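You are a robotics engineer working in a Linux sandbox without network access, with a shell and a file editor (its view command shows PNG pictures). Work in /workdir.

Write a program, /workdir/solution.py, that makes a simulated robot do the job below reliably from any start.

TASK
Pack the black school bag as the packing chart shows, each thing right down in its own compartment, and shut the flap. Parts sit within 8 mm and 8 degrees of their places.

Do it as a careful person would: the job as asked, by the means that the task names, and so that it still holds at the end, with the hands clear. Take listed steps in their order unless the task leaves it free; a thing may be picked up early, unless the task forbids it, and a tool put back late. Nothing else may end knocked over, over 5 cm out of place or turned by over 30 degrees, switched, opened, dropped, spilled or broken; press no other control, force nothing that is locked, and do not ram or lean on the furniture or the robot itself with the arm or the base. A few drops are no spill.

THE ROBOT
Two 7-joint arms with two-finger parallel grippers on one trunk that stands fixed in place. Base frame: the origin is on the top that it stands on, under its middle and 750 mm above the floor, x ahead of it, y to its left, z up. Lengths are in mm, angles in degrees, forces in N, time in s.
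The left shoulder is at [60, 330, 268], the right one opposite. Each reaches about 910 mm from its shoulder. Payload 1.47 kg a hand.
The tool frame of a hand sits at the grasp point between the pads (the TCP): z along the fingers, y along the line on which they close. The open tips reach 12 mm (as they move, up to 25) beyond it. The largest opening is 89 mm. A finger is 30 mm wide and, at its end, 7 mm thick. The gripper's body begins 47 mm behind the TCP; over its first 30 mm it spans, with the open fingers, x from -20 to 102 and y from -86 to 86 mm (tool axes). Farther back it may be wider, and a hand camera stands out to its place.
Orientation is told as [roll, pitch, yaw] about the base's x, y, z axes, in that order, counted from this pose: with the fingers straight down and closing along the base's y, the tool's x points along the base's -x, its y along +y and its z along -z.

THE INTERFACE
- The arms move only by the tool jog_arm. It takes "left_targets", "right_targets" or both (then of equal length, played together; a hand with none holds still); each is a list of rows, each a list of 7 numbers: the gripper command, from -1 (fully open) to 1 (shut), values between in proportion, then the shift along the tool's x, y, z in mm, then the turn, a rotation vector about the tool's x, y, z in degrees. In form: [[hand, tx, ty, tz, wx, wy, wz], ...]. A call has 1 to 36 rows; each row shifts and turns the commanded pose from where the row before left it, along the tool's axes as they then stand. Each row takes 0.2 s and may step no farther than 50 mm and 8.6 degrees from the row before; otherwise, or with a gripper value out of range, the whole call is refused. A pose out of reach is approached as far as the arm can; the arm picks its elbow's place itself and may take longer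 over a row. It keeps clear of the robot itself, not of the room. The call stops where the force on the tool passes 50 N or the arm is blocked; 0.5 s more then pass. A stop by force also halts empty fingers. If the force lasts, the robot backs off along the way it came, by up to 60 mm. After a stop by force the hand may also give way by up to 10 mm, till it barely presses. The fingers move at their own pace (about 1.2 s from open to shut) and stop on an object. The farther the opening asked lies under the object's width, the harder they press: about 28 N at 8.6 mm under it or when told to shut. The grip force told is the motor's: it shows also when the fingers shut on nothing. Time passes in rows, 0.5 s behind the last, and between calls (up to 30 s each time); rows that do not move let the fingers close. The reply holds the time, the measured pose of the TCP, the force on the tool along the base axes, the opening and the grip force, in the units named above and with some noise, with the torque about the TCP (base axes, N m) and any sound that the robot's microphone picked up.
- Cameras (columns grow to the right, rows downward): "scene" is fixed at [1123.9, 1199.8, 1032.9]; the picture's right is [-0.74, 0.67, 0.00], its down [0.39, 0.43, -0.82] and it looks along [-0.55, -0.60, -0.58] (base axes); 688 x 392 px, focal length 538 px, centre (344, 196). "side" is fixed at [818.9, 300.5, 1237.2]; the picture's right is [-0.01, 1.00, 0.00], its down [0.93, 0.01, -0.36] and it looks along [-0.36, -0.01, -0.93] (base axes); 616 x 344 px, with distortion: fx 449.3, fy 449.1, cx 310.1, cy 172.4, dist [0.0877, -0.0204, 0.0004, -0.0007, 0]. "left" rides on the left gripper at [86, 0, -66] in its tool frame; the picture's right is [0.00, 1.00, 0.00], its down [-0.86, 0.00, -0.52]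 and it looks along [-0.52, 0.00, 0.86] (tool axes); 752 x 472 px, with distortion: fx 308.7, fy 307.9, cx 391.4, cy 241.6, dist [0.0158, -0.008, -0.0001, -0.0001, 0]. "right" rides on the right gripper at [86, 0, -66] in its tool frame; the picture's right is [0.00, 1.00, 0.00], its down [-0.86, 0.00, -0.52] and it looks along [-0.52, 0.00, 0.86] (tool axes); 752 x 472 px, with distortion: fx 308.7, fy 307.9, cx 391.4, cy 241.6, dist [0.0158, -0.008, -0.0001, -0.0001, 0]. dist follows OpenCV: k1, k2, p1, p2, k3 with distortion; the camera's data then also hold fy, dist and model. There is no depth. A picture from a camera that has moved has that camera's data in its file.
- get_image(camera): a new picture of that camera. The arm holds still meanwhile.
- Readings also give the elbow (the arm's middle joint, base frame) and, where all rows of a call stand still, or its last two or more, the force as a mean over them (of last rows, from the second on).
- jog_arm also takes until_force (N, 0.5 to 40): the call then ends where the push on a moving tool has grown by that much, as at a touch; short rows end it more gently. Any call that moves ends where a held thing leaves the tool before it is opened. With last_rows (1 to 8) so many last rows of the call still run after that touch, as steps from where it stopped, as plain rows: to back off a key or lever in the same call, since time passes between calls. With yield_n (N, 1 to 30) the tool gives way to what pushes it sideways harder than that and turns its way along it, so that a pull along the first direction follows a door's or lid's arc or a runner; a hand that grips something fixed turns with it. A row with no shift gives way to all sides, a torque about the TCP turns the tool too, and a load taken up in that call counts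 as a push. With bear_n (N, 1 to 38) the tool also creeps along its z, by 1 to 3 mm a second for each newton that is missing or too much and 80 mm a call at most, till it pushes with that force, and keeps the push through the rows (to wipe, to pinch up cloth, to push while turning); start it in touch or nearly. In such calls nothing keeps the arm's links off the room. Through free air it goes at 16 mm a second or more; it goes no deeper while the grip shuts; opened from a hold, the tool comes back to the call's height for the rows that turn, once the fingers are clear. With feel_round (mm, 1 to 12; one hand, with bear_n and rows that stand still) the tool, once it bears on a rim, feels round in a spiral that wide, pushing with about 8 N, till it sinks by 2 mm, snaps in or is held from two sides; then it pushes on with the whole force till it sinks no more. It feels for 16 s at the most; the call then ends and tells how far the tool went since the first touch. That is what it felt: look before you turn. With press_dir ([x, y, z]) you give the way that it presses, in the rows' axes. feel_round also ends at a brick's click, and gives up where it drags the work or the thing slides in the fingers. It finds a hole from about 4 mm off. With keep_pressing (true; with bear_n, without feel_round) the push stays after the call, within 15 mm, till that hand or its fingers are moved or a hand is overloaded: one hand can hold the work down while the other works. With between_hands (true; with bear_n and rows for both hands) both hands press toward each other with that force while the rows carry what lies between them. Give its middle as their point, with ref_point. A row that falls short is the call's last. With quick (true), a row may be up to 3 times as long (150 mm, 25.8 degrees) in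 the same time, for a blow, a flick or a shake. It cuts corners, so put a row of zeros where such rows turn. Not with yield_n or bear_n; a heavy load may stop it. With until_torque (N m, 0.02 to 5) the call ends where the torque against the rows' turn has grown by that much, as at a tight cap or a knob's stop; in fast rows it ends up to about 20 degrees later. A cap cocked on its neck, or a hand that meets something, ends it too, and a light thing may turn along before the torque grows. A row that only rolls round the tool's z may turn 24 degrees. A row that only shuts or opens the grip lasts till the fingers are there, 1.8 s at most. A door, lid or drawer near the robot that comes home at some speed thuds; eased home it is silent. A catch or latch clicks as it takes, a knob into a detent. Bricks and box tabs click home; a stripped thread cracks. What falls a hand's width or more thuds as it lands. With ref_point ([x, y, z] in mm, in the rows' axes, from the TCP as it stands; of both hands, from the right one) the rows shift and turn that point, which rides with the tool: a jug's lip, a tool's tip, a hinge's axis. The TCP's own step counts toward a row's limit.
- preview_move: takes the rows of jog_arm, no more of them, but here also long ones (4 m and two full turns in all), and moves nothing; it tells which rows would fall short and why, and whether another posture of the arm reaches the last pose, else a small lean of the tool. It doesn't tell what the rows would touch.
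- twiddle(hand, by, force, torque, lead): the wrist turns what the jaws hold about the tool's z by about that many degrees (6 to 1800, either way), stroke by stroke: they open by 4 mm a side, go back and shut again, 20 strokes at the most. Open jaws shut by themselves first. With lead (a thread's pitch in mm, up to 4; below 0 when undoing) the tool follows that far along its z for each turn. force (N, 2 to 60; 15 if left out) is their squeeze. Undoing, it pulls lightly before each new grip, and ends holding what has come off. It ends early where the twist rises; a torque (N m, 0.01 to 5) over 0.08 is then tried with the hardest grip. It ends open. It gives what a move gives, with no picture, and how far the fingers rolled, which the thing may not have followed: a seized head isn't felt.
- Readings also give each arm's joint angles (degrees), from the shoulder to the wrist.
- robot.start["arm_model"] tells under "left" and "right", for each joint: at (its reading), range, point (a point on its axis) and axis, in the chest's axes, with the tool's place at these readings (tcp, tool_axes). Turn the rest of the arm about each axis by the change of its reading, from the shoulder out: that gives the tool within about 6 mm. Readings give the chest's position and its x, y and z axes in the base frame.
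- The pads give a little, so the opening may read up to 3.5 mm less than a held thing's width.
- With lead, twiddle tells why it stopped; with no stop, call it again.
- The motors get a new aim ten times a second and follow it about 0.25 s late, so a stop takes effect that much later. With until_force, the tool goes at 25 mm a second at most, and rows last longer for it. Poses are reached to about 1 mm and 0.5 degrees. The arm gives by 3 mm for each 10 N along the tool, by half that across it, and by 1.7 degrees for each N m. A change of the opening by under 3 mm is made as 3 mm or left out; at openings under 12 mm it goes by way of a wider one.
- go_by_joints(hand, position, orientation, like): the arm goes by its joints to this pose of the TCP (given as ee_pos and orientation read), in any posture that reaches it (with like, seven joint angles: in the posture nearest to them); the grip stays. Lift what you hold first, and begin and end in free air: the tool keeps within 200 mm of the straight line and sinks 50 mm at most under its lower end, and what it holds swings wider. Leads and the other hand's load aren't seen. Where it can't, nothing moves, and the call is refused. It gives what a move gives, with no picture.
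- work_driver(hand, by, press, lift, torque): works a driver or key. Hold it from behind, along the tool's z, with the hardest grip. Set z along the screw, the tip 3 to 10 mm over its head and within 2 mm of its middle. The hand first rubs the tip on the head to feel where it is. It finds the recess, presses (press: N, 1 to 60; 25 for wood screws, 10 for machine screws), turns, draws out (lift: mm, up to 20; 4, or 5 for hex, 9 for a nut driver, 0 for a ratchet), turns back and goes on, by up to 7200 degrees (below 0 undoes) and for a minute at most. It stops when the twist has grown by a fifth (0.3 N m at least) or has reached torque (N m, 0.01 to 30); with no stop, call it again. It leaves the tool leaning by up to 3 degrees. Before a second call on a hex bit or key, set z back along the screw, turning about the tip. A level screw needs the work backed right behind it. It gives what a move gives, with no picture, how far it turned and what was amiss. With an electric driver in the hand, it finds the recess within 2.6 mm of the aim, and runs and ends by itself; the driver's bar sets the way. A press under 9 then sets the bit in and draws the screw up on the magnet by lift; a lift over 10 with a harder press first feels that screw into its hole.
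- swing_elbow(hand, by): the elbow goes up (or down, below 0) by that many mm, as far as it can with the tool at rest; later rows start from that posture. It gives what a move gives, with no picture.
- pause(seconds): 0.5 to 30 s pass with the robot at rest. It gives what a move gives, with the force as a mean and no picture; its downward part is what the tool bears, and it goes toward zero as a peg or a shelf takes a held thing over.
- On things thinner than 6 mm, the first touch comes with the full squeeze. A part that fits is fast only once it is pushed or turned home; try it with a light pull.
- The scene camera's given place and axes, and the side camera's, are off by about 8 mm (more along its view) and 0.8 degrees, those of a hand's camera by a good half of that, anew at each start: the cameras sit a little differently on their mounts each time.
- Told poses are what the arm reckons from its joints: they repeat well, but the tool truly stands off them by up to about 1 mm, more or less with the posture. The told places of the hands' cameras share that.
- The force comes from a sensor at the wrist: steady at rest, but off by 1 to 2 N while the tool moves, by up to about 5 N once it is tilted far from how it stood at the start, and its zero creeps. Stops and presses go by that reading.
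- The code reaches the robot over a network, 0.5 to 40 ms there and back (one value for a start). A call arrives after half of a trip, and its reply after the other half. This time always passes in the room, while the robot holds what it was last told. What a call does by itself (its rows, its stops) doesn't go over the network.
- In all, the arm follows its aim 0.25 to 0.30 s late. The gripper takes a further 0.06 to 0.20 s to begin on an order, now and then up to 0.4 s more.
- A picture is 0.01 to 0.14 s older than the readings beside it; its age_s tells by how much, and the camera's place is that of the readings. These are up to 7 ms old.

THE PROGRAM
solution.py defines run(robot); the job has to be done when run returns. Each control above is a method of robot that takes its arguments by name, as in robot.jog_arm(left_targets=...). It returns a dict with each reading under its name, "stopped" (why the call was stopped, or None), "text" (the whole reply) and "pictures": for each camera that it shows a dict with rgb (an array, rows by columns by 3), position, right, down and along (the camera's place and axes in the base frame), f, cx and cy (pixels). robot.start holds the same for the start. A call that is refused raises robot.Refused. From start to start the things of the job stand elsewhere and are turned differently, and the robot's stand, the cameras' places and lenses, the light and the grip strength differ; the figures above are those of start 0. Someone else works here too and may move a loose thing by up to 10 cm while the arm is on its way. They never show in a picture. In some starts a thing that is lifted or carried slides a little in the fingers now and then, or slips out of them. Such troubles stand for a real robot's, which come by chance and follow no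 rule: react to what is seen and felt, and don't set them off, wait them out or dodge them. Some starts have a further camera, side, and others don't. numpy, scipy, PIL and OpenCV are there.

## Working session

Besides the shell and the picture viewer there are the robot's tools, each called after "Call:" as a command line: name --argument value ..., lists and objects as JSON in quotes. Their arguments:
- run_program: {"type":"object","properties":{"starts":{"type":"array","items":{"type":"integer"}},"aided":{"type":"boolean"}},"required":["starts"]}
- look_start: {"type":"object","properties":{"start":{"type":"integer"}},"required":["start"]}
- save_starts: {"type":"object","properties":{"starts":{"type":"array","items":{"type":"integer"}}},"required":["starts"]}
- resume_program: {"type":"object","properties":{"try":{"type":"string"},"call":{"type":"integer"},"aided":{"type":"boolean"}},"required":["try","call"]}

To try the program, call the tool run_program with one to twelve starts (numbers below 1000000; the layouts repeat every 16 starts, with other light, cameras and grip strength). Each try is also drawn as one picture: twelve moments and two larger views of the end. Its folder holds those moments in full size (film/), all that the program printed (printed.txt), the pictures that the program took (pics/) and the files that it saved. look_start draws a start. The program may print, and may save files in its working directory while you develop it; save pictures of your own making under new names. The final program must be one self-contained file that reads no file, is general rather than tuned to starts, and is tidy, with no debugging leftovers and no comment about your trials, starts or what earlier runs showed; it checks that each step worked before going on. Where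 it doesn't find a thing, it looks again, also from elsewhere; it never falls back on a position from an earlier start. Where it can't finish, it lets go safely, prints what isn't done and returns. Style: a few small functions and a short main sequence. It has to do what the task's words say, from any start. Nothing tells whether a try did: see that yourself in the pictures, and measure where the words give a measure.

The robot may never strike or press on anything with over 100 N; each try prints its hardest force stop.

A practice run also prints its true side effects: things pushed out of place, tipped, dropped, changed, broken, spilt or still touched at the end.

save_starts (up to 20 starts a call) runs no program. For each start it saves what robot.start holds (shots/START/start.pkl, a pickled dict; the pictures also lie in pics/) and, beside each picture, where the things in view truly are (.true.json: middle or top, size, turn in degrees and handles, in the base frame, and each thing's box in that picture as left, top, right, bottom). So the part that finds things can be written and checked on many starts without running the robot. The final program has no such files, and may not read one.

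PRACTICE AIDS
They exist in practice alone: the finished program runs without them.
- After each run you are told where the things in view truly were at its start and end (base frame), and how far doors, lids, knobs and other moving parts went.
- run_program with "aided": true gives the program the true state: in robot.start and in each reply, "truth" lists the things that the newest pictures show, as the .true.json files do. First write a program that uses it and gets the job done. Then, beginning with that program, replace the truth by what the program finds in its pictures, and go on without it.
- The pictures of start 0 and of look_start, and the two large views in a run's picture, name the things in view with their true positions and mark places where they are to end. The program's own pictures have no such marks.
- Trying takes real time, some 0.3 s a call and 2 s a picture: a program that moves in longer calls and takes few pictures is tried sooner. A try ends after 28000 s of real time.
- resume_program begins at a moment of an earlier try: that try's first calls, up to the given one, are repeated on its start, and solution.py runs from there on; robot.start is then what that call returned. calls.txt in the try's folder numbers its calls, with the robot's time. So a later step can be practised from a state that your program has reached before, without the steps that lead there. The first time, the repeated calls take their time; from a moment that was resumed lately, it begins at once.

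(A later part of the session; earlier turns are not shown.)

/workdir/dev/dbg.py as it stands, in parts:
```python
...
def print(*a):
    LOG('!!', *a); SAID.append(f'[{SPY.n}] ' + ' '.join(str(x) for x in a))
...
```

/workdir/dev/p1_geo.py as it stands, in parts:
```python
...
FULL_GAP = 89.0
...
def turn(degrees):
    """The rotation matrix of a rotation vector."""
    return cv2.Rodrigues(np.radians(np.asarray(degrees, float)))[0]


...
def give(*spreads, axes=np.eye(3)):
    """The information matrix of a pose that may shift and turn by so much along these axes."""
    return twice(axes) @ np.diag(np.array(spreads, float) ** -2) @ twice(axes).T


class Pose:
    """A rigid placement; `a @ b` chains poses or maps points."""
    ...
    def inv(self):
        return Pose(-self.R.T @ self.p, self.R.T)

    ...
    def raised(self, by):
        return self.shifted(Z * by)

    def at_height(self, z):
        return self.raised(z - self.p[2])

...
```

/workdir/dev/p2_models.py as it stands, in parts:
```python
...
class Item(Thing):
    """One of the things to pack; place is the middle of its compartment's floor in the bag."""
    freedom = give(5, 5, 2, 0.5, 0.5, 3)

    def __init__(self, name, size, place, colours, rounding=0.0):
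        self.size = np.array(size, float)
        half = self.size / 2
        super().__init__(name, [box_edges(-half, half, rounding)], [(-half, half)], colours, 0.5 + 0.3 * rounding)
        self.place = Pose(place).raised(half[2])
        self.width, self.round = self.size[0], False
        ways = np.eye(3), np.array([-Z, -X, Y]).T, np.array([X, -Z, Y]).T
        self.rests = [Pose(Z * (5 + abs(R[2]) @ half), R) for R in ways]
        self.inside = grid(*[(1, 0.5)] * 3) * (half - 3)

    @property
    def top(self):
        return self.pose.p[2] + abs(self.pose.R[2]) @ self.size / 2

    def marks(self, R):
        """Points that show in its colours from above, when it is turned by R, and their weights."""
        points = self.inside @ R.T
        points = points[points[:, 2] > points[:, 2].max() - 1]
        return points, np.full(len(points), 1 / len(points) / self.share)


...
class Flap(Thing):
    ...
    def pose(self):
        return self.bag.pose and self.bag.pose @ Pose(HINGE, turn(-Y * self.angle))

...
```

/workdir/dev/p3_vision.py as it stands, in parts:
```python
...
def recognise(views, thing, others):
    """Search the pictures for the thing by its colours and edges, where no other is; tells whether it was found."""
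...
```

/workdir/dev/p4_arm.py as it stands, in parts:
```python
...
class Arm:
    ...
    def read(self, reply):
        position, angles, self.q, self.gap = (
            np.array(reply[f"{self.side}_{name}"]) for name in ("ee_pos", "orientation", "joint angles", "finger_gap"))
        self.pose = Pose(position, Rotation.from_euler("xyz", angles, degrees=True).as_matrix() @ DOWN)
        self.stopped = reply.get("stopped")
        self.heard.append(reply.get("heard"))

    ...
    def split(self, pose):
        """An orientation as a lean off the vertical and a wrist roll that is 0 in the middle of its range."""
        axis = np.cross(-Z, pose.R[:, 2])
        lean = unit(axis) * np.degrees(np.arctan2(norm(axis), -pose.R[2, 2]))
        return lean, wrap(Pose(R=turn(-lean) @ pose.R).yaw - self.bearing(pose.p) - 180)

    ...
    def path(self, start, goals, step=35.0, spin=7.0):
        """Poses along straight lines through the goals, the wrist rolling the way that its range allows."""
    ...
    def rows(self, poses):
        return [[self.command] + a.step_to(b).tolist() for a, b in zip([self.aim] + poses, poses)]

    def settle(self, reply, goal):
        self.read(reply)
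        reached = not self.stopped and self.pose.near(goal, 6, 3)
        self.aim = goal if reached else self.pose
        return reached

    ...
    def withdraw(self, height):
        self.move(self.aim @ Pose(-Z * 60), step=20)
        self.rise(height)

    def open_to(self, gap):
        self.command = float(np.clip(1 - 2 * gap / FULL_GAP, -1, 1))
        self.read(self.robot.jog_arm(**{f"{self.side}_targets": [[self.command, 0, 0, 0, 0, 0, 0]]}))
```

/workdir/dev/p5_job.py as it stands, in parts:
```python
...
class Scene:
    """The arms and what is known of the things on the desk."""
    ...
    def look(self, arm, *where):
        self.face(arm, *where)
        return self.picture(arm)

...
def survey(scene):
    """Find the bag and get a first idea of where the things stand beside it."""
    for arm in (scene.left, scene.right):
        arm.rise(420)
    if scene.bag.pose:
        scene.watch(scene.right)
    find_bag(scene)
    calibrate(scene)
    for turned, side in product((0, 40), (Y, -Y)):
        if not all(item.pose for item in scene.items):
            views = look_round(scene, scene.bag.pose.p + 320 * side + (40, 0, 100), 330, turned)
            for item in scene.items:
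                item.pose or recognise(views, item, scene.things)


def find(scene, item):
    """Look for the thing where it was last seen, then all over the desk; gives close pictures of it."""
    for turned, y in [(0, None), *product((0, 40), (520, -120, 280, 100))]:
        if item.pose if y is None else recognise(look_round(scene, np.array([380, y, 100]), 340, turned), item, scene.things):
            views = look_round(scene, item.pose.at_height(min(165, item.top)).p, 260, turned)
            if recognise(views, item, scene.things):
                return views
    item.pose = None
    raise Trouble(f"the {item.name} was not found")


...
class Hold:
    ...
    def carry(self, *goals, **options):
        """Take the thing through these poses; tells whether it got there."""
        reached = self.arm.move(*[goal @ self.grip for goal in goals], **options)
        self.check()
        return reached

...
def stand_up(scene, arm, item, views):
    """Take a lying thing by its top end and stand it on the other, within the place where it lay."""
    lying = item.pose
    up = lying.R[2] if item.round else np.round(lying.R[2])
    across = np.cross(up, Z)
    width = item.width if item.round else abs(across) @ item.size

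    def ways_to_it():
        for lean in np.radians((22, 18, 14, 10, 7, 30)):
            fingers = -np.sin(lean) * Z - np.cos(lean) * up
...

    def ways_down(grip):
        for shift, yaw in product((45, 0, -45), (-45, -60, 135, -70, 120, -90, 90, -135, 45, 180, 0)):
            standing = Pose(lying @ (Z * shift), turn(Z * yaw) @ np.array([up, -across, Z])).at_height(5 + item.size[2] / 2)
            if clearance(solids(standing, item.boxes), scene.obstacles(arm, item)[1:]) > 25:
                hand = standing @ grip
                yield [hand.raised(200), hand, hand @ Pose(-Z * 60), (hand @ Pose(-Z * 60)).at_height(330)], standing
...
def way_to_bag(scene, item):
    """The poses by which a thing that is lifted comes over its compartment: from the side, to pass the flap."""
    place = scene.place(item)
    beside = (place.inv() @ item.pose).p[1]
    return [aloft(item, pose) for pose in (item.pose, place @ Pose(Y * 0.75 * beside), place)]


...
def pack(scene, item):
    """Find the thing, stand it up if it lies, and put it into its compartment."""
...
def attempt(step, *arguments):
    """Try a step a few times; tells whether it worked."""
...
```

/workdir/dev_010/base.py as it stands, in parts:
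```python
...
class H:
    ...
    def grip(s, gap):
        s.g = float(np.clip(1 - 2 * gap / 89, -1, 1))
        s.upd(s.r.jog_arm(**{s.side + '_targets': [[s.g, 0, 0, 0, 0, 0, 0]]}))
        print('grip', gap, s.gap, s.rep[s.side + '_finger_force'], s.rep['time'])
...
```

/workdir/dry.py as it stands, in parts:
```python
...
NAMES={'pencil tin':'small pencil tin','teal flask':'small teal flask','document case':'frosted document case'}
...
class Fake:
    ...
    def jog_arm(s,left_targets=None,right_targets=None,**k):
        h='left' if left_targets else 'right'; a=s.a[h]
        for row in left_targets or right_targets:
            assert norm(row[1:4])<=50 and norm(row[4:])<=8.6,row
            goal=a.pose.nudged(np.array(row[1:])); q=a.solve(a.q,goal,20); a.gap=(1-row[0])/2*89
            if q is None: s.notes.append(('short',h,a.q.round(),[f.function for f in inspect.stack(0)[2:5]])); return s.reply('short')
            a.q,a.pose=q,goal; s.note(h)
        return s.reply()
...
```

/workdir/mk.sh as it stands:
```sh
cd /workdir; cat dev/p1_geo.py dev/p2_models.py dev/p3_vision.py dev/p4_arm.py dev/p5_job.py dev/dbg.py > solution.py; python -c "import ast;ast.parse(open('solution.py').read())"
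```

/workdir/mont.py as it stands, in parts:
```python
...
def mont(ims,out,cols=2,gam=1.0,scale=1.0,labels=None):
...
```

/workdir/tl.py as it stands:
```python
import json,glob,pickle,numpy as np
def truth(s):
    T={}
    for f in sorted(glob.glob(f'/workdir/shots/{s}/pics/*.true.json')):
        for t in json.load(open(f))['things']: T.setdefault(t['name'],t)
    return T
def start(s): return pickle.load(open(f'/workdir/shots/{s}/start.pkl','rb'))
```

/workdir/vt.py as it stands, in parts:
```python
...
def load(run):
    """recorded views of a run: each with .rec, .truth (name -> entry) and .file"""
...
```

View /workdir/runs/020_start39/film/11_934s.png

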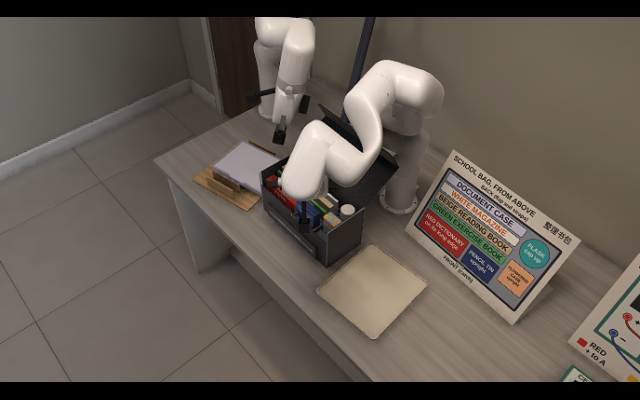

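```bash
cd /workdir && grep -h -B2 -A2 "left the tool" runs/010_start6/printed.txt runs/010_start7/printed.txt | cut -c1-220; python - <<'E'
import re,glob,numpy as np
for f in sorted(glob.glob('runs/0[12]*/log.txt')):
    out=[];n=0
    for l in open(f):
        m=re.match(r'  \[(\d+)\]',l)
        if m:n=m.group(1)
        m=re.match(r'regard (.*) slide \[(.*?)\] err \[(.*?)\]',l)
        if m:
            s=np.array(m.group(2).split(),float)
            if abs(s[2])>4.5 or abs(s[3:]).max()>2.5 or abs(s[1])>4: out.append(f'{m.group(1)[:8]}@{n} {s[1:4]}')
    print(f[5:-8],out)
E
```

```text
  [250] 329.3 jog_arm R [280.9, -139.2, 173.9] [-0.4, 0.2, -84.1] F[-0.1, 0.1, 0.1] gap 37.6/0.0 q[-8, -45, 44, 154, 33, 66, -84] 
  [251] 330.6 jog_arm R [280.9, -139.3, 173.9] [-0.4, 0.2, -84.0] F[0.1, 0.1, 0.0] gap 18.0/21.7 q[-8, -45, 44, 154, 33, 66, -84] 
  [252] 332.0 jog_arm R [280.4, -140.0, 231.6] [-0.3, 0.2, -84.0] F[-0.2, 0.1, -0.1] gap 0.0/17.6 q[-8, -48, 39, 147, 29, 76, -83] {'stopped': 'stopped in row 5 (right hand): the held thing left the tool; the commanded p
  [253] 334.0 jog_arm R [280.6, -139.9, 231.6] [-0.3, 0.2, -84.1] F[0.0, 0.1, 0.0] gap 88.9/0.1 q[-8, -48, 39, 146, 29, 76, -83] 
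  [254] 335.7 jog_arm R [280.3, -140.2, 400.6] [-0.2, 0.2, -84.1] F[-0.1, 0.1, -0.4] gap 88.9/0.0 q[-11, -43, 30, 118, 20, 100, -80] 
--
  [28] 40.9 jog_arm L [356.7, 490.6, 106.7] [0.0, 0.2, -86.2] F[-0.2, 0.0, 0.0] gap 51.9/0.1 q[47, -48, -74, 149, -55, 62, 107] 
  [29] 42.5 jog_arm L [357.2, 490.6, 107.1] [0.0, 0.1, -86.3] F[0.1, 0.1, 0.1] gap 32.1/20.8 q[47, -49, -74, 149, -55, 63, 107] 
  [30] 43.7 jog_arm L [356.7, 490.1, 167.3] [0.1, 0.2, -86.2] F[-0.2, 0.1, 0.0] gap 0.0/0.9 q[43, -52, -63, 145, -48, 72, 105] {'stopped': 'stopped in row 4 (left hand): the held thing left the tool; the commanded pose i
  [31] 45.7 jog_arm L [356.9, 490.2, 167.1] [0.1, 0.1, -86.2] F[0.0, 0.0, 0.0] gap 88.8/0.1 q[43, -52, -63, 145, -48, 72, 105] 
  [32] 47.6 jog_arm L [356.5, 489.0, 399.7] [0.1, 0.2, -86.3] F[-0.1, -0.1, -0.1] gap 88.8/0.1 q[46, -45, -43, 111, -30, 103, 99] 
--
  [141] 171.8 jog_arm R [465.5, -102.8, 232.5] [-0.1, 14.0, -77.1] F[0.0, 0.3, 1.3] gap 24.0/10.6 q[26, -3, -3, 121, 16, 61, -87] 
  T 142 small pencil tin [465.0, -96.0, 135.0] 103.0 0 -> [464.0, -102.0, 88.0] 103.0 0
  [142] 173.1 jog_arm R [464.8, -103.0, 345.8] [-0.2, 14.0, -77.1] F[0.0, -0.2, 0.2] gap 0.0/17.4 q[26, -5, -3, 105, 14, 78, -83] {'stopped': 'stopped in row 4 (right hand): the held thing left the tool; the commanded po
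  [143] 175.4 jog_arm R [465.0, -103.0, 346.2] [-0.2, 14.0, -77.1] F[0.0, 0.1, 0.3] gap 88.8/0.1 q[26, -5, -3, 105, 14, 78, -83] 
  [144] 176.4 jog_arm R [464.6, -103.1, 399.8] [-0.2, 13.9, -77.2] F[0.0, 0.1, -0.2] gap 88.8/0.0 q[25, -4, -3, 95, 14, 87, -81] 
--
  [157] 188.8 jog_arm R [466.7, -108.1, 172.2] [-0.2, 13.9, -77.3] F[-0.2, -0.1, 0.8] gap 44.4/0.1 q[24, 1, -1, 127, 18, 51, -91] 
  [158] 190.2 jog_arm R [466.6, -108.2, 172.1] [-0.2, 13.9, -77.3] F[-0.2, -0.1, 0.4] gap 24.0/20.4 q[24, 1, -1, 127, 18, 51, -91] 
  [159] 191.6 jog_arm R [465.9, -108.2, 227.1] [-0.2, 13.9, -77.3] F[-0.4, -0.3, 0.4] gap 0.0/15.7 q[24, -3, -1, 122, 16, 60, -88] {'stopped': 'stopped in row 5 (right hand): the held thing left the tool; the commanded p
  [160] 193.5 jog_arm R [466.0, -108.2, 227.0] [-0.2, 13.9, -77.3] F[-0.1, -0.2, 0.2] gap 88.5/0.1 q[24, -3, -1, 122, 16, 60, -88] 
  [161] 195.1 jog_arm R [465.4, -108.6, 399.3] [-0.2, 13.9, -77.3] F[0.0, 0.1, 0.0] gap 88.5/0.1 q[23, -4, -1, 95, 14, 87, -82] 
012_start0 []
012_start1 ['pencil t@160 [ 1.   4.6 -0.6]']
013_start0 []
013_start1 []
013_start12 []
013_start18 []
013_start19 []
013_start2 []
013_start23 []
013_start30 []
013_start4 []
013_start5 []
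013_start8 []
013_start9 []
014_start0 []
014_start3 []
014_start8 []
014_start9 []
015_start0 []
015_start4 []
015_start5 []
015_start9 []
019_start0 []
019_start11 []
019_start2 ['green ex@214 [-0.  -5.8  0.1]', 'white ma@281 [-0.1 -5.7  0.2]']
019_start5 []
020_start33 ['flowered@124 [-0.2 -4.6 -0.1]', 'white ma@259 [-1.1 -4.7 -0.4]']
020_start35 ['white ma@242 [ 0.6 -5.6 -0. ]']
020_start36 []
020_start38 []
020_start39 []
020_start40 ['teal fla@44 [ -0.2 -13.6  -0. ]', 'white ma@255 [ 0.3 -5.5 -0.1]']
020_start41 ['flowered@103 [0.1 0.  0.1]', 'green ex@183 [-0.7 -5.4  0.2]', 'beige re@212 [-0.1 -5.3  0.4]']
020_start42 []
020_start44 ['document@301 [-17.1   3.5 -15.8]']
020_start45 []
020_start46 []
020_start47 []
```

```bash
cd /workdir && cat shots/0/pics/*scene*.true.json 2>/dev/null | head -c 3500; ls shots/0 shots/0/pics; grep -h "F\[" runs/020_start36/log.txt | awk '{print}' | grep -E "gap (6\.|7\.|16|17|18|24|32|41|54)" | sed 's/.*F\(\[[^]]*\]\) gap \([0-9.]*\).*/\2 \1/' | awk '{k=int($1); z=$4; sub(/\]/,"",z); s[k]+=z; n[k]++} END{for(k in s) print k, s[k]/n[k], n[k]}'
```

```text
{"time_s": 0.0, "things": [{"name": "school bag", "centre": [340.0, 228.0, 87.0], "size": [310.0, 189.0, 174.0], "yaw": 89.0, "tilt": 0, "foot_top_z": [0.0, 174.0], "box": [262, 160, 372, 277]}, {"name": "frosted document case", "centre": [277.0, -102.0, 89.0], "size": [228.0, 18.0, 162.0], "yaw": 91.0, "tilt": 0, "foot_top_z": [8.0, 170.0], "box": [245, 129, 292, 170]}, {"name": "white magazine", "centre": [325.0, -101.0, 86.0], "size": [226.0, 7.0, 156.0], "yaw": 91.0, "tilt": 0, "foot_top_z": [8.0, 164.0], "box": [235, 135, 279, 175]}, {"name": "beige reading book", "centre": [373.0, -100.0, 83.0], "size": [226.0, 17.0, 150.0], "yaw": 91.0, "tilt": 0, "foot_top_z": [8.0, 158.0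], "box": [222, 141, 268, 207]}, {"name": "green exercise book", "centre": [421.0, -99.0, 80.0], "size": [226.0, 7.0, 144.0], "yaw": 91.0, "tilt": 0, "foot_top_z": [8.0, 152.0], "box": [211, 148, 258, 215]}, {"name": "red dictionary", "centre": [336.0, 499.0, 54.0], "size": [140.0, 32.0, 100.0], "yaw": 91.0, "tilt": 0, "foot_top_z": [4.0, 104.0], "box": [364, 240, 412, 300]}, {"name": "small pencil tin", "centre": [469.0, -98.0, 88.0], "size": [82.0, 24.0, 160.0], "yaw": 91.0, "tilt": 0, "foot_top_z": [8.0, 168.0], "box": [208, 158, 234, 211]}, {"name": "small teal flask", "centre": [270.0, 571.0, 82.0], "size": [55.0, 55.0, 156.0], "yaw": 91.0, "tilt": 0, "foot_top_z": [4.0, 160.0], "box": [413, 236, 437, 292]}, {"name": "flowered pencil case", "centre": [416.0, 509.0, 20.0], "size": [54.0, 32.0, 158.0], "yaw": -179.0, "tilt": 90, "foot_top_z": [4.0, 36.0], "box": [341, 273, 396, 320]}, {"name": "school bag flap", "centre": [202.0, 229.0, 240.0], "handles": [[194.0, 229.0, 321.0]], "moves": "turns", "axis": [-0.01, -1.0, 0.0], "pivot": [281.0, 228.0, 177.0], "now": 150.0, "shut_open": [0.0, 150.0], "box": [301, 116, 407, 205]}, {"name": "school things tray", "centre": [351.0, 514.0, 6.0], "size": [220.0, 250.0, 11.0], "yaw": 91.0, "tilt": 0, "foot_top_z": [0.0, 11.0], "box": [326, 247, 447, 337]}, {"name": "book rack", "centre": [373.0, -100.0, 28.0], "size": [250.0, 250.0, 55.0], "yaw": 91.0, "tilt": 0, "foot_top_z": [0.0, 55.0], "box": [196, 186, 266, 228]}]}shots/0:
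pics
start.pkl

shots/0/pics:
000_left.json
000_left.png
000_left.true.json
000_right.json
000_right.png
000_right.true.json
000_scene.json
000_scene.png
000_scene.true.json
000_side.json
000_side.png
000_side.true.json
6 -1.29286 14
7 0.4 2
16 -3.55 6
17 -1.85 2
18 -1.3625 8
24 0.118182 11
41 -0.825 8
54 0.933333 6
```

```bash
cd /workdir && ls runs/020_start39/pics | sed -n '1,4p;150,160p' | tr '\n' ' '; cat mont.py; python mont.py /tmp/m.png 2 1 1 $(ls runs/020_start39/pics/*_right.png | awk -F/ '{n=$4+0; if(n==260||n==262||n==277||n==279) print}'); cat vt.py; cat dry.py | head -80
```

```text
000_left.json 000_left.png 000_right.json 000_right.png 244_right.png 249_left.json 249_left.png 250_right.json 250_right.png 253_left.json 253_left.png 254_right.json 254_right.png 263_left.json 263_left.png import sys,cv2,numpy as np
def mont(ims,out,cols=2,gam=1.0,scale=1.0,labels=None):
    L=[]
    for i,f in enumerate(ims):
        im=cv2.imread(f) if isinstance(f,str) else f
        im=(255*(im/255.)**gam).astype(np.uint8)
        if scale!=1: im=cv2.resize(im,None,fx=scale,fy=scale,interpolation=cv2.INTER_CUBIC if scale>1 else cv2.INTER_AREA)
        lab=labels[i] if labels else (f.split('/')[-1] if isinstance(f,str) else str(i))
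        cv2.putText(im,lab,(5,18),0,.55,(0,255,255),1,cv2.LINE_AA); L.append(im)
    h=max(i.shape[0] for i in L);w=max(i.shape[1] for i in L)
    rows=-(-len(L)//cols); M=np.zeros((rows*h,cols*w,3),np.uint8)
    for k,i in enumerate(L): M[k//cols*h:k//cols*h+i.shape[0],k%cols*w:k%cols*w+i.shape[1]]=i
    cv2.imwrite(out,M)
if __name__=='__main__':
    mont(sys.argv[5:],sys.argv[1],int(sys.argv[2]),float(sys.argv[3]),float(sys.argv[4]))
# dev helpers for vision tests
import glob,json,time,pickle,sys
for f in ('p1_geo','p2_models','p3_vision'): exec(open(f'/workdir/dev/{f}.py').read())
from mont import mont
DEBUG=False
np.set_printoptions(precision=2,suppress=True,linewidth=200)
CAM=Pose([86,0,-66],Rotation.from_matrix(np.array([[0,1,0],[-.857,0,-.515],[-.515,0,.857]]).T).as_matrix())
def pic(f):
    j=json.load(open(f.replace('.png','.json'))); j['rgb']=cv2.imread(f)[...,::-1].copy(); return j
def view(f,mount,gap=89):
    v=View(pic(f),mount,None); v.blockers=solids(v.told@CAM.inv(),hand_boxes(gap)[:-1],2.0); v.file=f; return v
def draw(v,things,others=None,scale=2,gam=.7):
    im=cv2.resize((255*(v.rgb[...,::-1]/255.)**gam).astype(np.uint8),None,fx=scale,fy=scale,interpolation=cv2.INTER_CUBIC)
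    for t in things:
        o=Outline(v,t,others or things,3); m,tr=o.misses(1.)
        for a,mi,w in zip(o.at,m,tr):
            cv2.circle(im,tuple(int(x) for x in ((a+.5)*scale-.5)*16),18,(0,255,0) if abs(mi)<1 and w>.4 else (0,0,255),-1,cv2.LINE_AA,4)
    return im
NAMES={'red dictionary':'red dictionary','pencil tin':'small pencil tin','teal flask':'small teal flask','document case':'frosted document case'}
def tpose(t):
    if 'bag' in t['name']: return Pose(t['centre'],turn(Z*(t['yaw']-90))@turn(-Y*t['tilt'])) @ Pose(-Z*87)
    if 60<t.get('tilt',0)<120: return Pose(t['centre'],turn(Z*(t['yaw']-180))@np.array([-Z,-X,Y]).T)
    return Pose(t['centre'],turn(Z*(t['yaw']-90)))
def show(p): return f"{p.p} {turn_of(p.R)}"
def per_edge(sets,spread=1.5):
    """sets: list of (views, thing, others); prints the offset that each edge wants"""
    acc={}
    for V,t,al in sets:
        e=t.edges; perp=e[:,:3]-e[:,3:6]*(e[:,:3]*e[:,3:6]).sum(1,keepdims=True)
        keys=[tuple(np.round(np.r_[p,n],1)+0.) for p,n in zip(perp,e[:,6:12])]
        for v in V:
            o=Outline(v,t,al,2*spread+1); m,tr=o.misses(spread)
            for i,J,a,w in zip(o.index,o.by_thing[:,:3],m,tr): acc.setdefault(keys[i],[]).append(np.r_[J,a,w])
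    for k,r in acc.items():
        r=np.array(r); J,m,tr=r[:,:3],r[:,3],r[:,4]; d=np.zeros(3)
        for sc in (2,1.5,1,.7,.5,.5):
            w=tr/(1+((m-J@d)/sc)**2)**2; H=J.T@(J*w[:,None])+.3*np.eye(3); d=np.linalg.solve(H,J.T@(w*m))
        print(np.array(k[:3]),np.array(k[3:]).astype(int),'n',len(r),'inl %.2f'%((tr*(abs(m-J@d)<.7)).mean()),'d',d,'sd',np.diag(np.linalg.inv(H))**.5*.7)
class Lazy:
    def get(s):
        v=View(pic(s.file),s.mnt,s.rec['blockers']); v.__dict__.update(s.__dict__); return v
def load(run):
    """recorded views of a run: each with .rec, .truth (name -> entry) and .file"""
    R=pickle.load(open(f'/workdir/runs/{run}/recs.pkl','rb'))
    F=sorted(f for f in glob.glob(f'/workdir/runs/{run}/pics/*.png') if '000_' not in f and 'scene' not in f and 'side' not in f)
    M={}; V=[]; T={}
    for f in glob.glob(f'/workdir/shots/{int(run.split("start")[1])%16}/pics/*.true.json'):
        T.update({t['name']:t for t in json.load(open(f))['things']})
    for r,f in zip(R,F):
        M.setdefault(r['side'],Mount()); M[r['side']].step,M[r['side']].information=r['mount']
        v=Lazy(); v.mnt=M[r['side']]; v.rec,v.file=r,f
        T={**T,**{t['name']:t for t in r['truth']}}; v.truth=T; v.fresh={t['name'] for t in r['truth']}
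        V.append(v)
    return V
def world(v):
    """things at their true poses"""
    bag=Bag(); items=make_items(); flap=Flap(bag)
    for t in [bag]+items: t.pose=tpose(v.truth[NAMES.get(t.name,t.name)])
    return bag,flap,items
import sys,time,pickle
for f in ('p1_geo','p2_models','p3_vision','p4_arm','p5_job'): exec(open(f'/workdir/dev/{f}.py').read())
import tl
np.set_printoptions(precision=0,suppress=True,linewidth=200)
NAMES={'pencil tin':'small pencil tin','teal flask':'small teal flask','document case':'frosted document case'}
def tpose(t):
    if 'bag' in t['name']: return Pose(t['centre'],turn(Z*(t['yaw']-90))@turn(-Y*t['tilt'])) @ Pose(-Z*87)
    if 60<t.get('tilt',0)<120: return Pose(t['centre'],turn(Z*(t['yaw']-180))@np.array([-Z,-X,Y]).T)
    return Pose(t['centre'],turn(Z*(t['yaw']-90)))
class Fake:
    class Refused(Exception): pass
    def __init__(s,n):
        s.start=tl.start(n); s.T={k:tpose(t) for k,t in tl.truth(n).items() if 'flap' not in k}; s.a={h:Arm(s,h) for h in('left','right')}; s.n=0; s.worst=(99,); s.notes=[]
    def reply(s,stopped=None):
        r={'stopped':stopped,'heard':None,'text':''}; s.n+=1
        for h,a in s.a.items():
            r.update({h+'_ee_pos':a.pose.p,h+'_orientation':Rotation.from_matrix(a.pose.R@DOWN).as_euler('xyz',degrees=True),h+'_joint angles':a.q,h+'_finger_gap':a.gap,h+'_finger_force':0})
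        return r
    def note(s,h):
        arm=getattr(SC,h); ob=SC.obstacles(arm,*SC.items)
        c=clearance(s.a[h].links(s.a[h].q),ob)
        if c<s.worst[0] and SC.bag.pose: s.worst=(round(c),h,s.a[h].q.round(),[f.function for f in inspect.stack(0)[3:7]])
    def jog_arm(s,left_targets=None,right_targets=None,**k):
        h='left' if left_targets else 'right'; a=s.a[h]
        for row in left_targets or right_targets:
            assert norm(row[1:4])<=50 and norm(row[4:])<=8.6,row
            goal=a.pose.nudged(np.array(row[1:])); q=a.solve(a.q,goal,20); a.gap=(1-row[0])/2*89
            if q is None: s.notes.append(('short',h,a.q.round(),[f.function for f in inspect.stack(0)[2:5]])); return s.reply('short')
            a.q,a.pose=q,goal; s.note(h)
        return s.reply()
    def go_by_joints(s,hand,position,orientation,like):
        a=s.a[hand]; a.q=np.array(like); a.pose=Pose(position,Rotation.from_euler('xyz',orientation,degrees=True).as_matrix()@DOWN); s.note(hand); return s.reply()
import inspect
Scene.picture=lambda s,a:None
def recognise(V,t,o):
    if t.pose is None: t.pose=R.T[NAMES.get(t.name,t.name)]@Pose(R=turn(Z*25*getattr(t,'round',0)))
    elif t.name!='school bag' and t.pose.R[2,2]>.9 and t.pose.p[2]<t.size[2]/2: t.pose=t.pose.at_height(t.size[2]/2+4)
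    return True
follow=support=lambda *a,**k:1
fit=line_up=lambda *a,**k:None
def _chk(s): s.item.pose=s.arm.pose@s.grip.inv()
Hold.check=_chk
def flap_is_open(s):
    s.watch(s.left); s.nf=getattr(s,'nf',0)+1; s.flap.angle=150*(s.nf==1); return s.nf==1
_S=Scene.__init__
def init(s,r):
    global SC; SC=s; _S(s,r)
Scene.__init__=init
_E=Scene.enter
def enter(s,arm,routes,gap,*but):
    t0=time.time(); n=R.n; who=inspect.stack(0)[1].function; cnt=[0]
    def counted():
        for r in routes: cnt[0]+=1; yield r
    tag=_E(s,arm,counted(),gap,*but)
    if VERB and (who!='face' or R.n-n>1 or cnt[0]>1): print('  ',who,arm.side,'routes',cnt[0],'swings',R.n-n,'q',arm.q.round(),'t',round(time.time()-t0,1))
    return tag
Scene.enter=enter
_L=lower
def lower(s,h,a):
    print(h.item.name[:2],release_height(s,h.arm,h.item,h.grip),end=' '); return _L(s,h,a)
if __name__=='__main__':
    VERB='v' in sys.argv
    for n in [int(a) for a in sys.argv[1:] if a!='v']:
        R=Fake(n); t0=time.time(); print('start',n,end=' '); run(R); print('   calls',R.n,'cpu',round(time.time()-t0),'worst',R.worst[0],R.worst[3][:3],[(n[1],n[2],n[3]) for n in R.notes])Traceback (most recent call last):
  File "/workdir/mont.py", line 15, in <module>
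    mont(sys.argv[5:],sys.argv[1],int(sys.argv[2]),float(sys.argv[3]),float(sys.argv[4]))
    ~~~~^^^^^^^^^^^^^^^^^^^^^^^^^^^^^^^^^^^^^^^^^^^^^^^^^^^^^^^^^^^^^^^^^^^^^^^^^^^^^^^^^
  File "/workdir/mont.py", line 10, in mont
    h=max(i.shape[0] for i in L);w=max(i.shape[1] for i in L)
ValueError: max() iterable argument is empty
```

View /tmp/m.png

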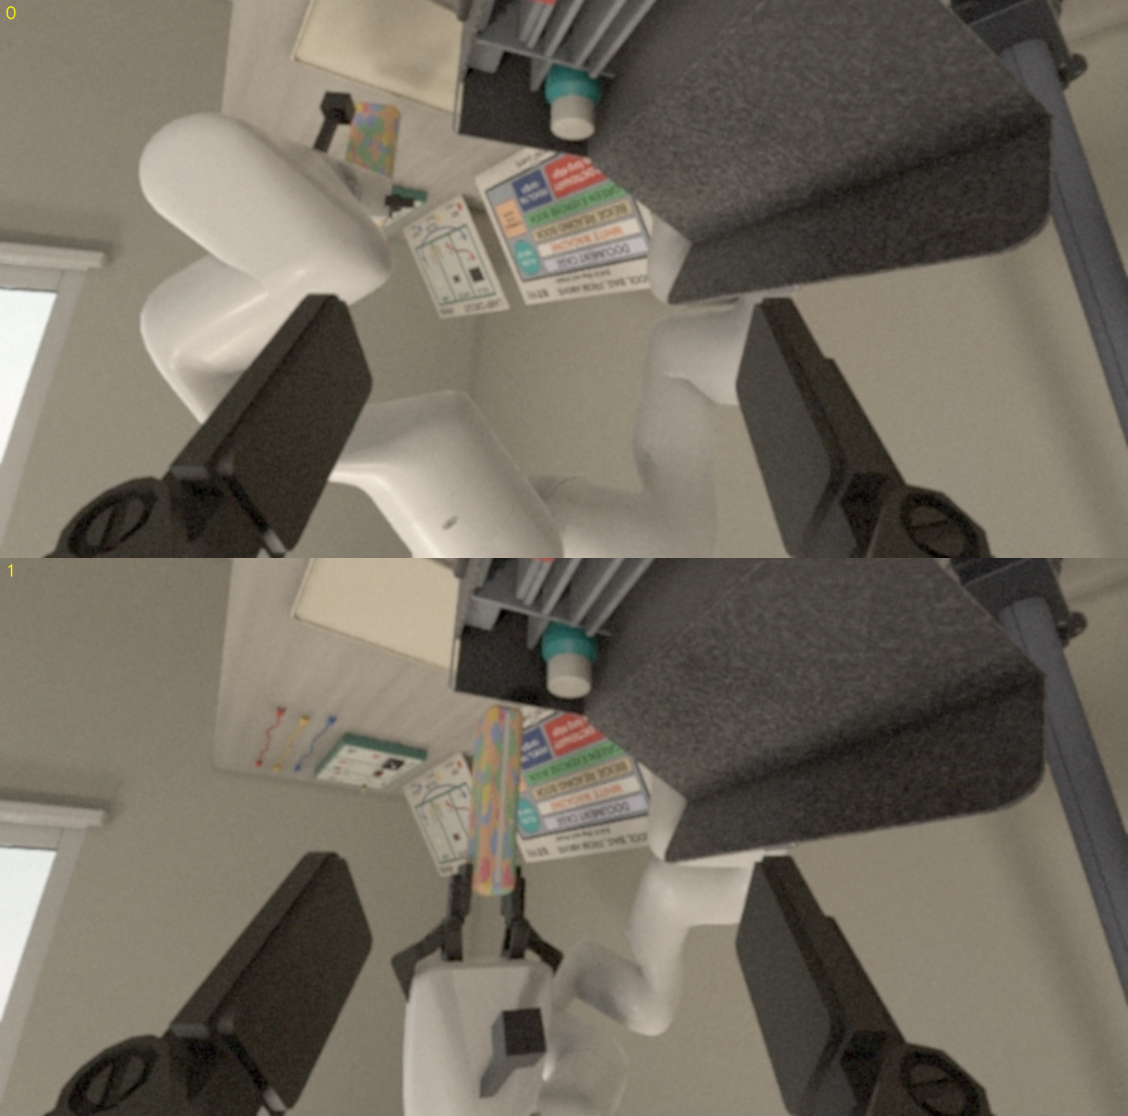

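```bash
cd /workdir && python - <<'E'
exec(open('vt.py').read())
V=load('020_start39')
fs=[v.file for v in V if v.rec['call'] in (260,262,277,279)]
print(fs); mont(fs,'/tmp/m.png',2,1.0,1.0)
E
```

```text
['/workdir/runs/020_start39/pics/299_right.png', '/workdir/runs/020_start39/pics/301_right.png', '/workdir/runs/020_start39/pics/317_right.png', '/workdir/runs/020_start39/pics/319_right.png']
```

View /tmp/m.png

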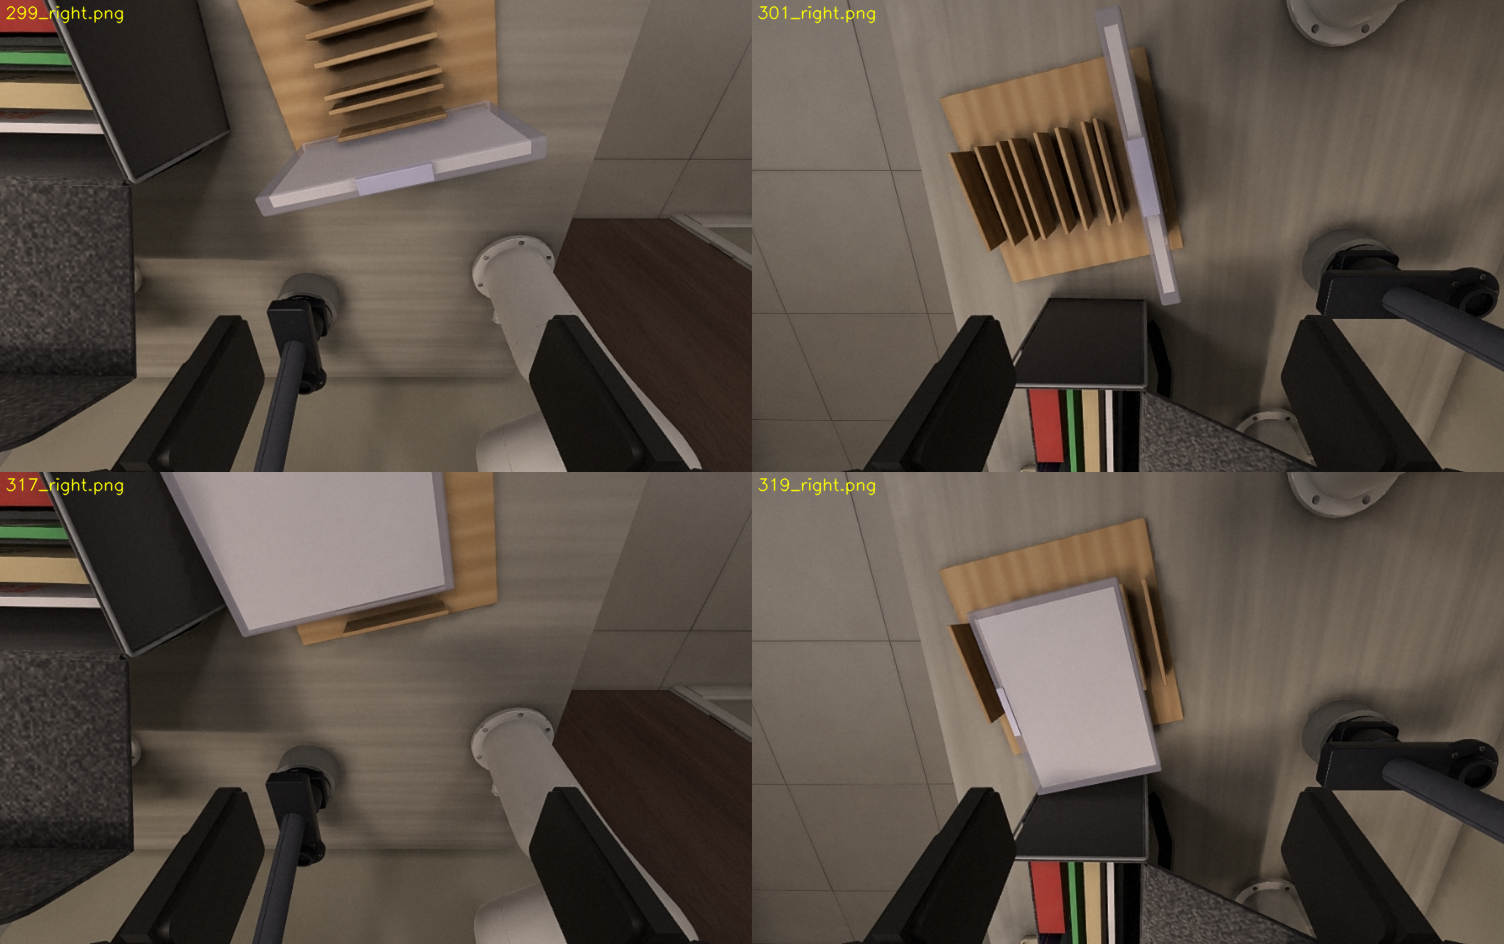

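```bash
cd /workdir && python - <<'E'
import re
s=open('dev/p5_job.py').read()
s=s.replace('''    def ways_down(grip):
        for shift, yaw in product((45, 0, -45), (-45, -60, 135, -70, 120, -90, 90, -135, 45, 180, 0)):
            standing = Pose(lying @ (Z * shift), turn(Z * yaw) @ np.array([up, -across, Z])).at_height(5 + item.size[2] / 2)''','''    def ways_down(grip):
        for ground, shift, yaw in product((item.home, lying), (45, 0, -45), (-45, -60, 135, -70, 120, -90, 90, -135, 45, 180, 0)):
            standing = Pose(ground @ (Z * shift), turn(Z * yaw) @ np.array([up, -across, Z])).at_height(5 + item.size[2] / 2)''')
s=s.replace('''"""Take a lying thing by its top end and stand it on the other, within the place where it lay."""''','''"""Take a lying thing by its top end and stand it on the other, on the flat ground where it was first seen."""''')
s=s.replace('''                item.pose or recognise(views, item, scene.things)
''','''                if not item.pose and recognise(views, item, scene.things):
                    item.home = item.pose
''')
s=s.replace('''            if recognise(views, item, scene.things):
                return views''','''            if recognise(views, item, scene.things):
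                item.home = item.home or item.pose
                return views''')
open('dev/p5_job.py','w').write(s)
s=open('dev/p2_models.py').read()
s=s.replace('''    """One of the things to pack; place is the middle of its compartment's floor in the bag."""
    freedom = give(5, 5, 2, 0.5, 0.5, 3)
''','''    """One of the things to pack; place is the middle of its compartment's floor in the bag, home is where it was first seen."""
    freedom, home = give(5, 5, 2, 0.5, 0.5, 3), None
''')
open('dev/p2_models.py','w').write(s)
open('dev/drop1.py','w').write('''

# practice only: let each thing go somewhere on its way, photograph where it lands, go on with the next
import zlib
def insert(scene, hold):
    arm, item = hold.arm, hold.item
    if item.name not in DROP: return _insert(scene, hold)
    way = way_to_bag(scene, item)
    hold.carry(item.pose.raised(60), step=15)
    poses = arm.path(arm.aim, [g @ hold.grip for g in way])
    up = len(arm.path(arm.aim, [way[0] @ hold.grip]))
    k = up + int(RNG.integers(0, 6)); rows = arm.rows(poses)[:k + 2]
    for r in rows[k:]: r[0] = 1 - 2 * (item.width + 14) / FULL_GAP
    arm.settle(arm.robot.jog_arm(**{arm.side + '_targets': rows}), poses[:k + 2][-1])
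    arm.load = None; arm.open_to(item.width + 14); arm.withdraw(400)
    at = (poses[:k + 1][-1] @ hold.grip.inv()); went = np.linalg.norm((at.p - way[0].p)[:2]); item.pose = at.at_height(item.size[2] / 2)
    arm.open_to(FULL_GAP)
    for where in ((0, 68), (-90 * arm.sense, 82), (90 * arm.sense, 62), (50 * arm.sense, 55)):
        try: scene.look(arm, item.pose.at_height(90).p, *where, 300)
        except Trouble: pass
    t = SPY.truth[NAMES.get(item.name, item.name)]
    print('DROP', item.name[:6], round(went), [int(c) for c in t['centre']], int(t['yaw']), t['tilt'])
    item.pose = None
    raise Stop
class Stop(Exception): pass
_insert = ORIG_INSERT
def _run(robot):
    global RNG, DROP
    RNG = np.random.default_rng(zlib.crc32(robot.start['pictures']['left']['rgb'].tobytes()))
    scene = Scene(robot); attempt(prepare, scene)
    names = [i.name for i in scene.items]
    DROP = [names[RNG.integers(0, 3)], names[RNG.integers(3, 8)]]
    for item in scene.items:
        try: pack(scene, item)
        except Stop:
            if item.name == DROP[1]: return
        except Trouble as e: print(e)
''')
open('mk.sh','w').write('''cd /workdir; cat dev/p1_geo.py dev/p2_models.py dev/p3_vision.py dev/p4_arm.py dev/p5_job.py dev/dbg.py > solution.py
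for f in "$@"; do echo "ORIG_INSERT = insert" >> solution.py; cat dev/$f.py >> solution.py; done
python -c "import ast;ast.parse(open('solution.py').read())"
''')
E
sh mk.sh drop1; timeout 250 python dry.py 0 9
```

```text
start 0 te 41 re 0 fl 0 pe 0 gr 5 be 17 wh 17 do 37 Done.
   calls 194 cpu 14 worst 7 ['feel', 'take', 'stand_up'] []
start 9 te 41 re 0 fl 0 pe 0 gr 5 be 21 wh 21 do 40 Done.
   calls 193 cpu 52 worst 10 ['enter', 'enter', 'face'] [('right', array([ -19.,   42.,   51.,   38.,  -33.,  109., -169.]), ['rise', 'survey', 'prepare'])]
```

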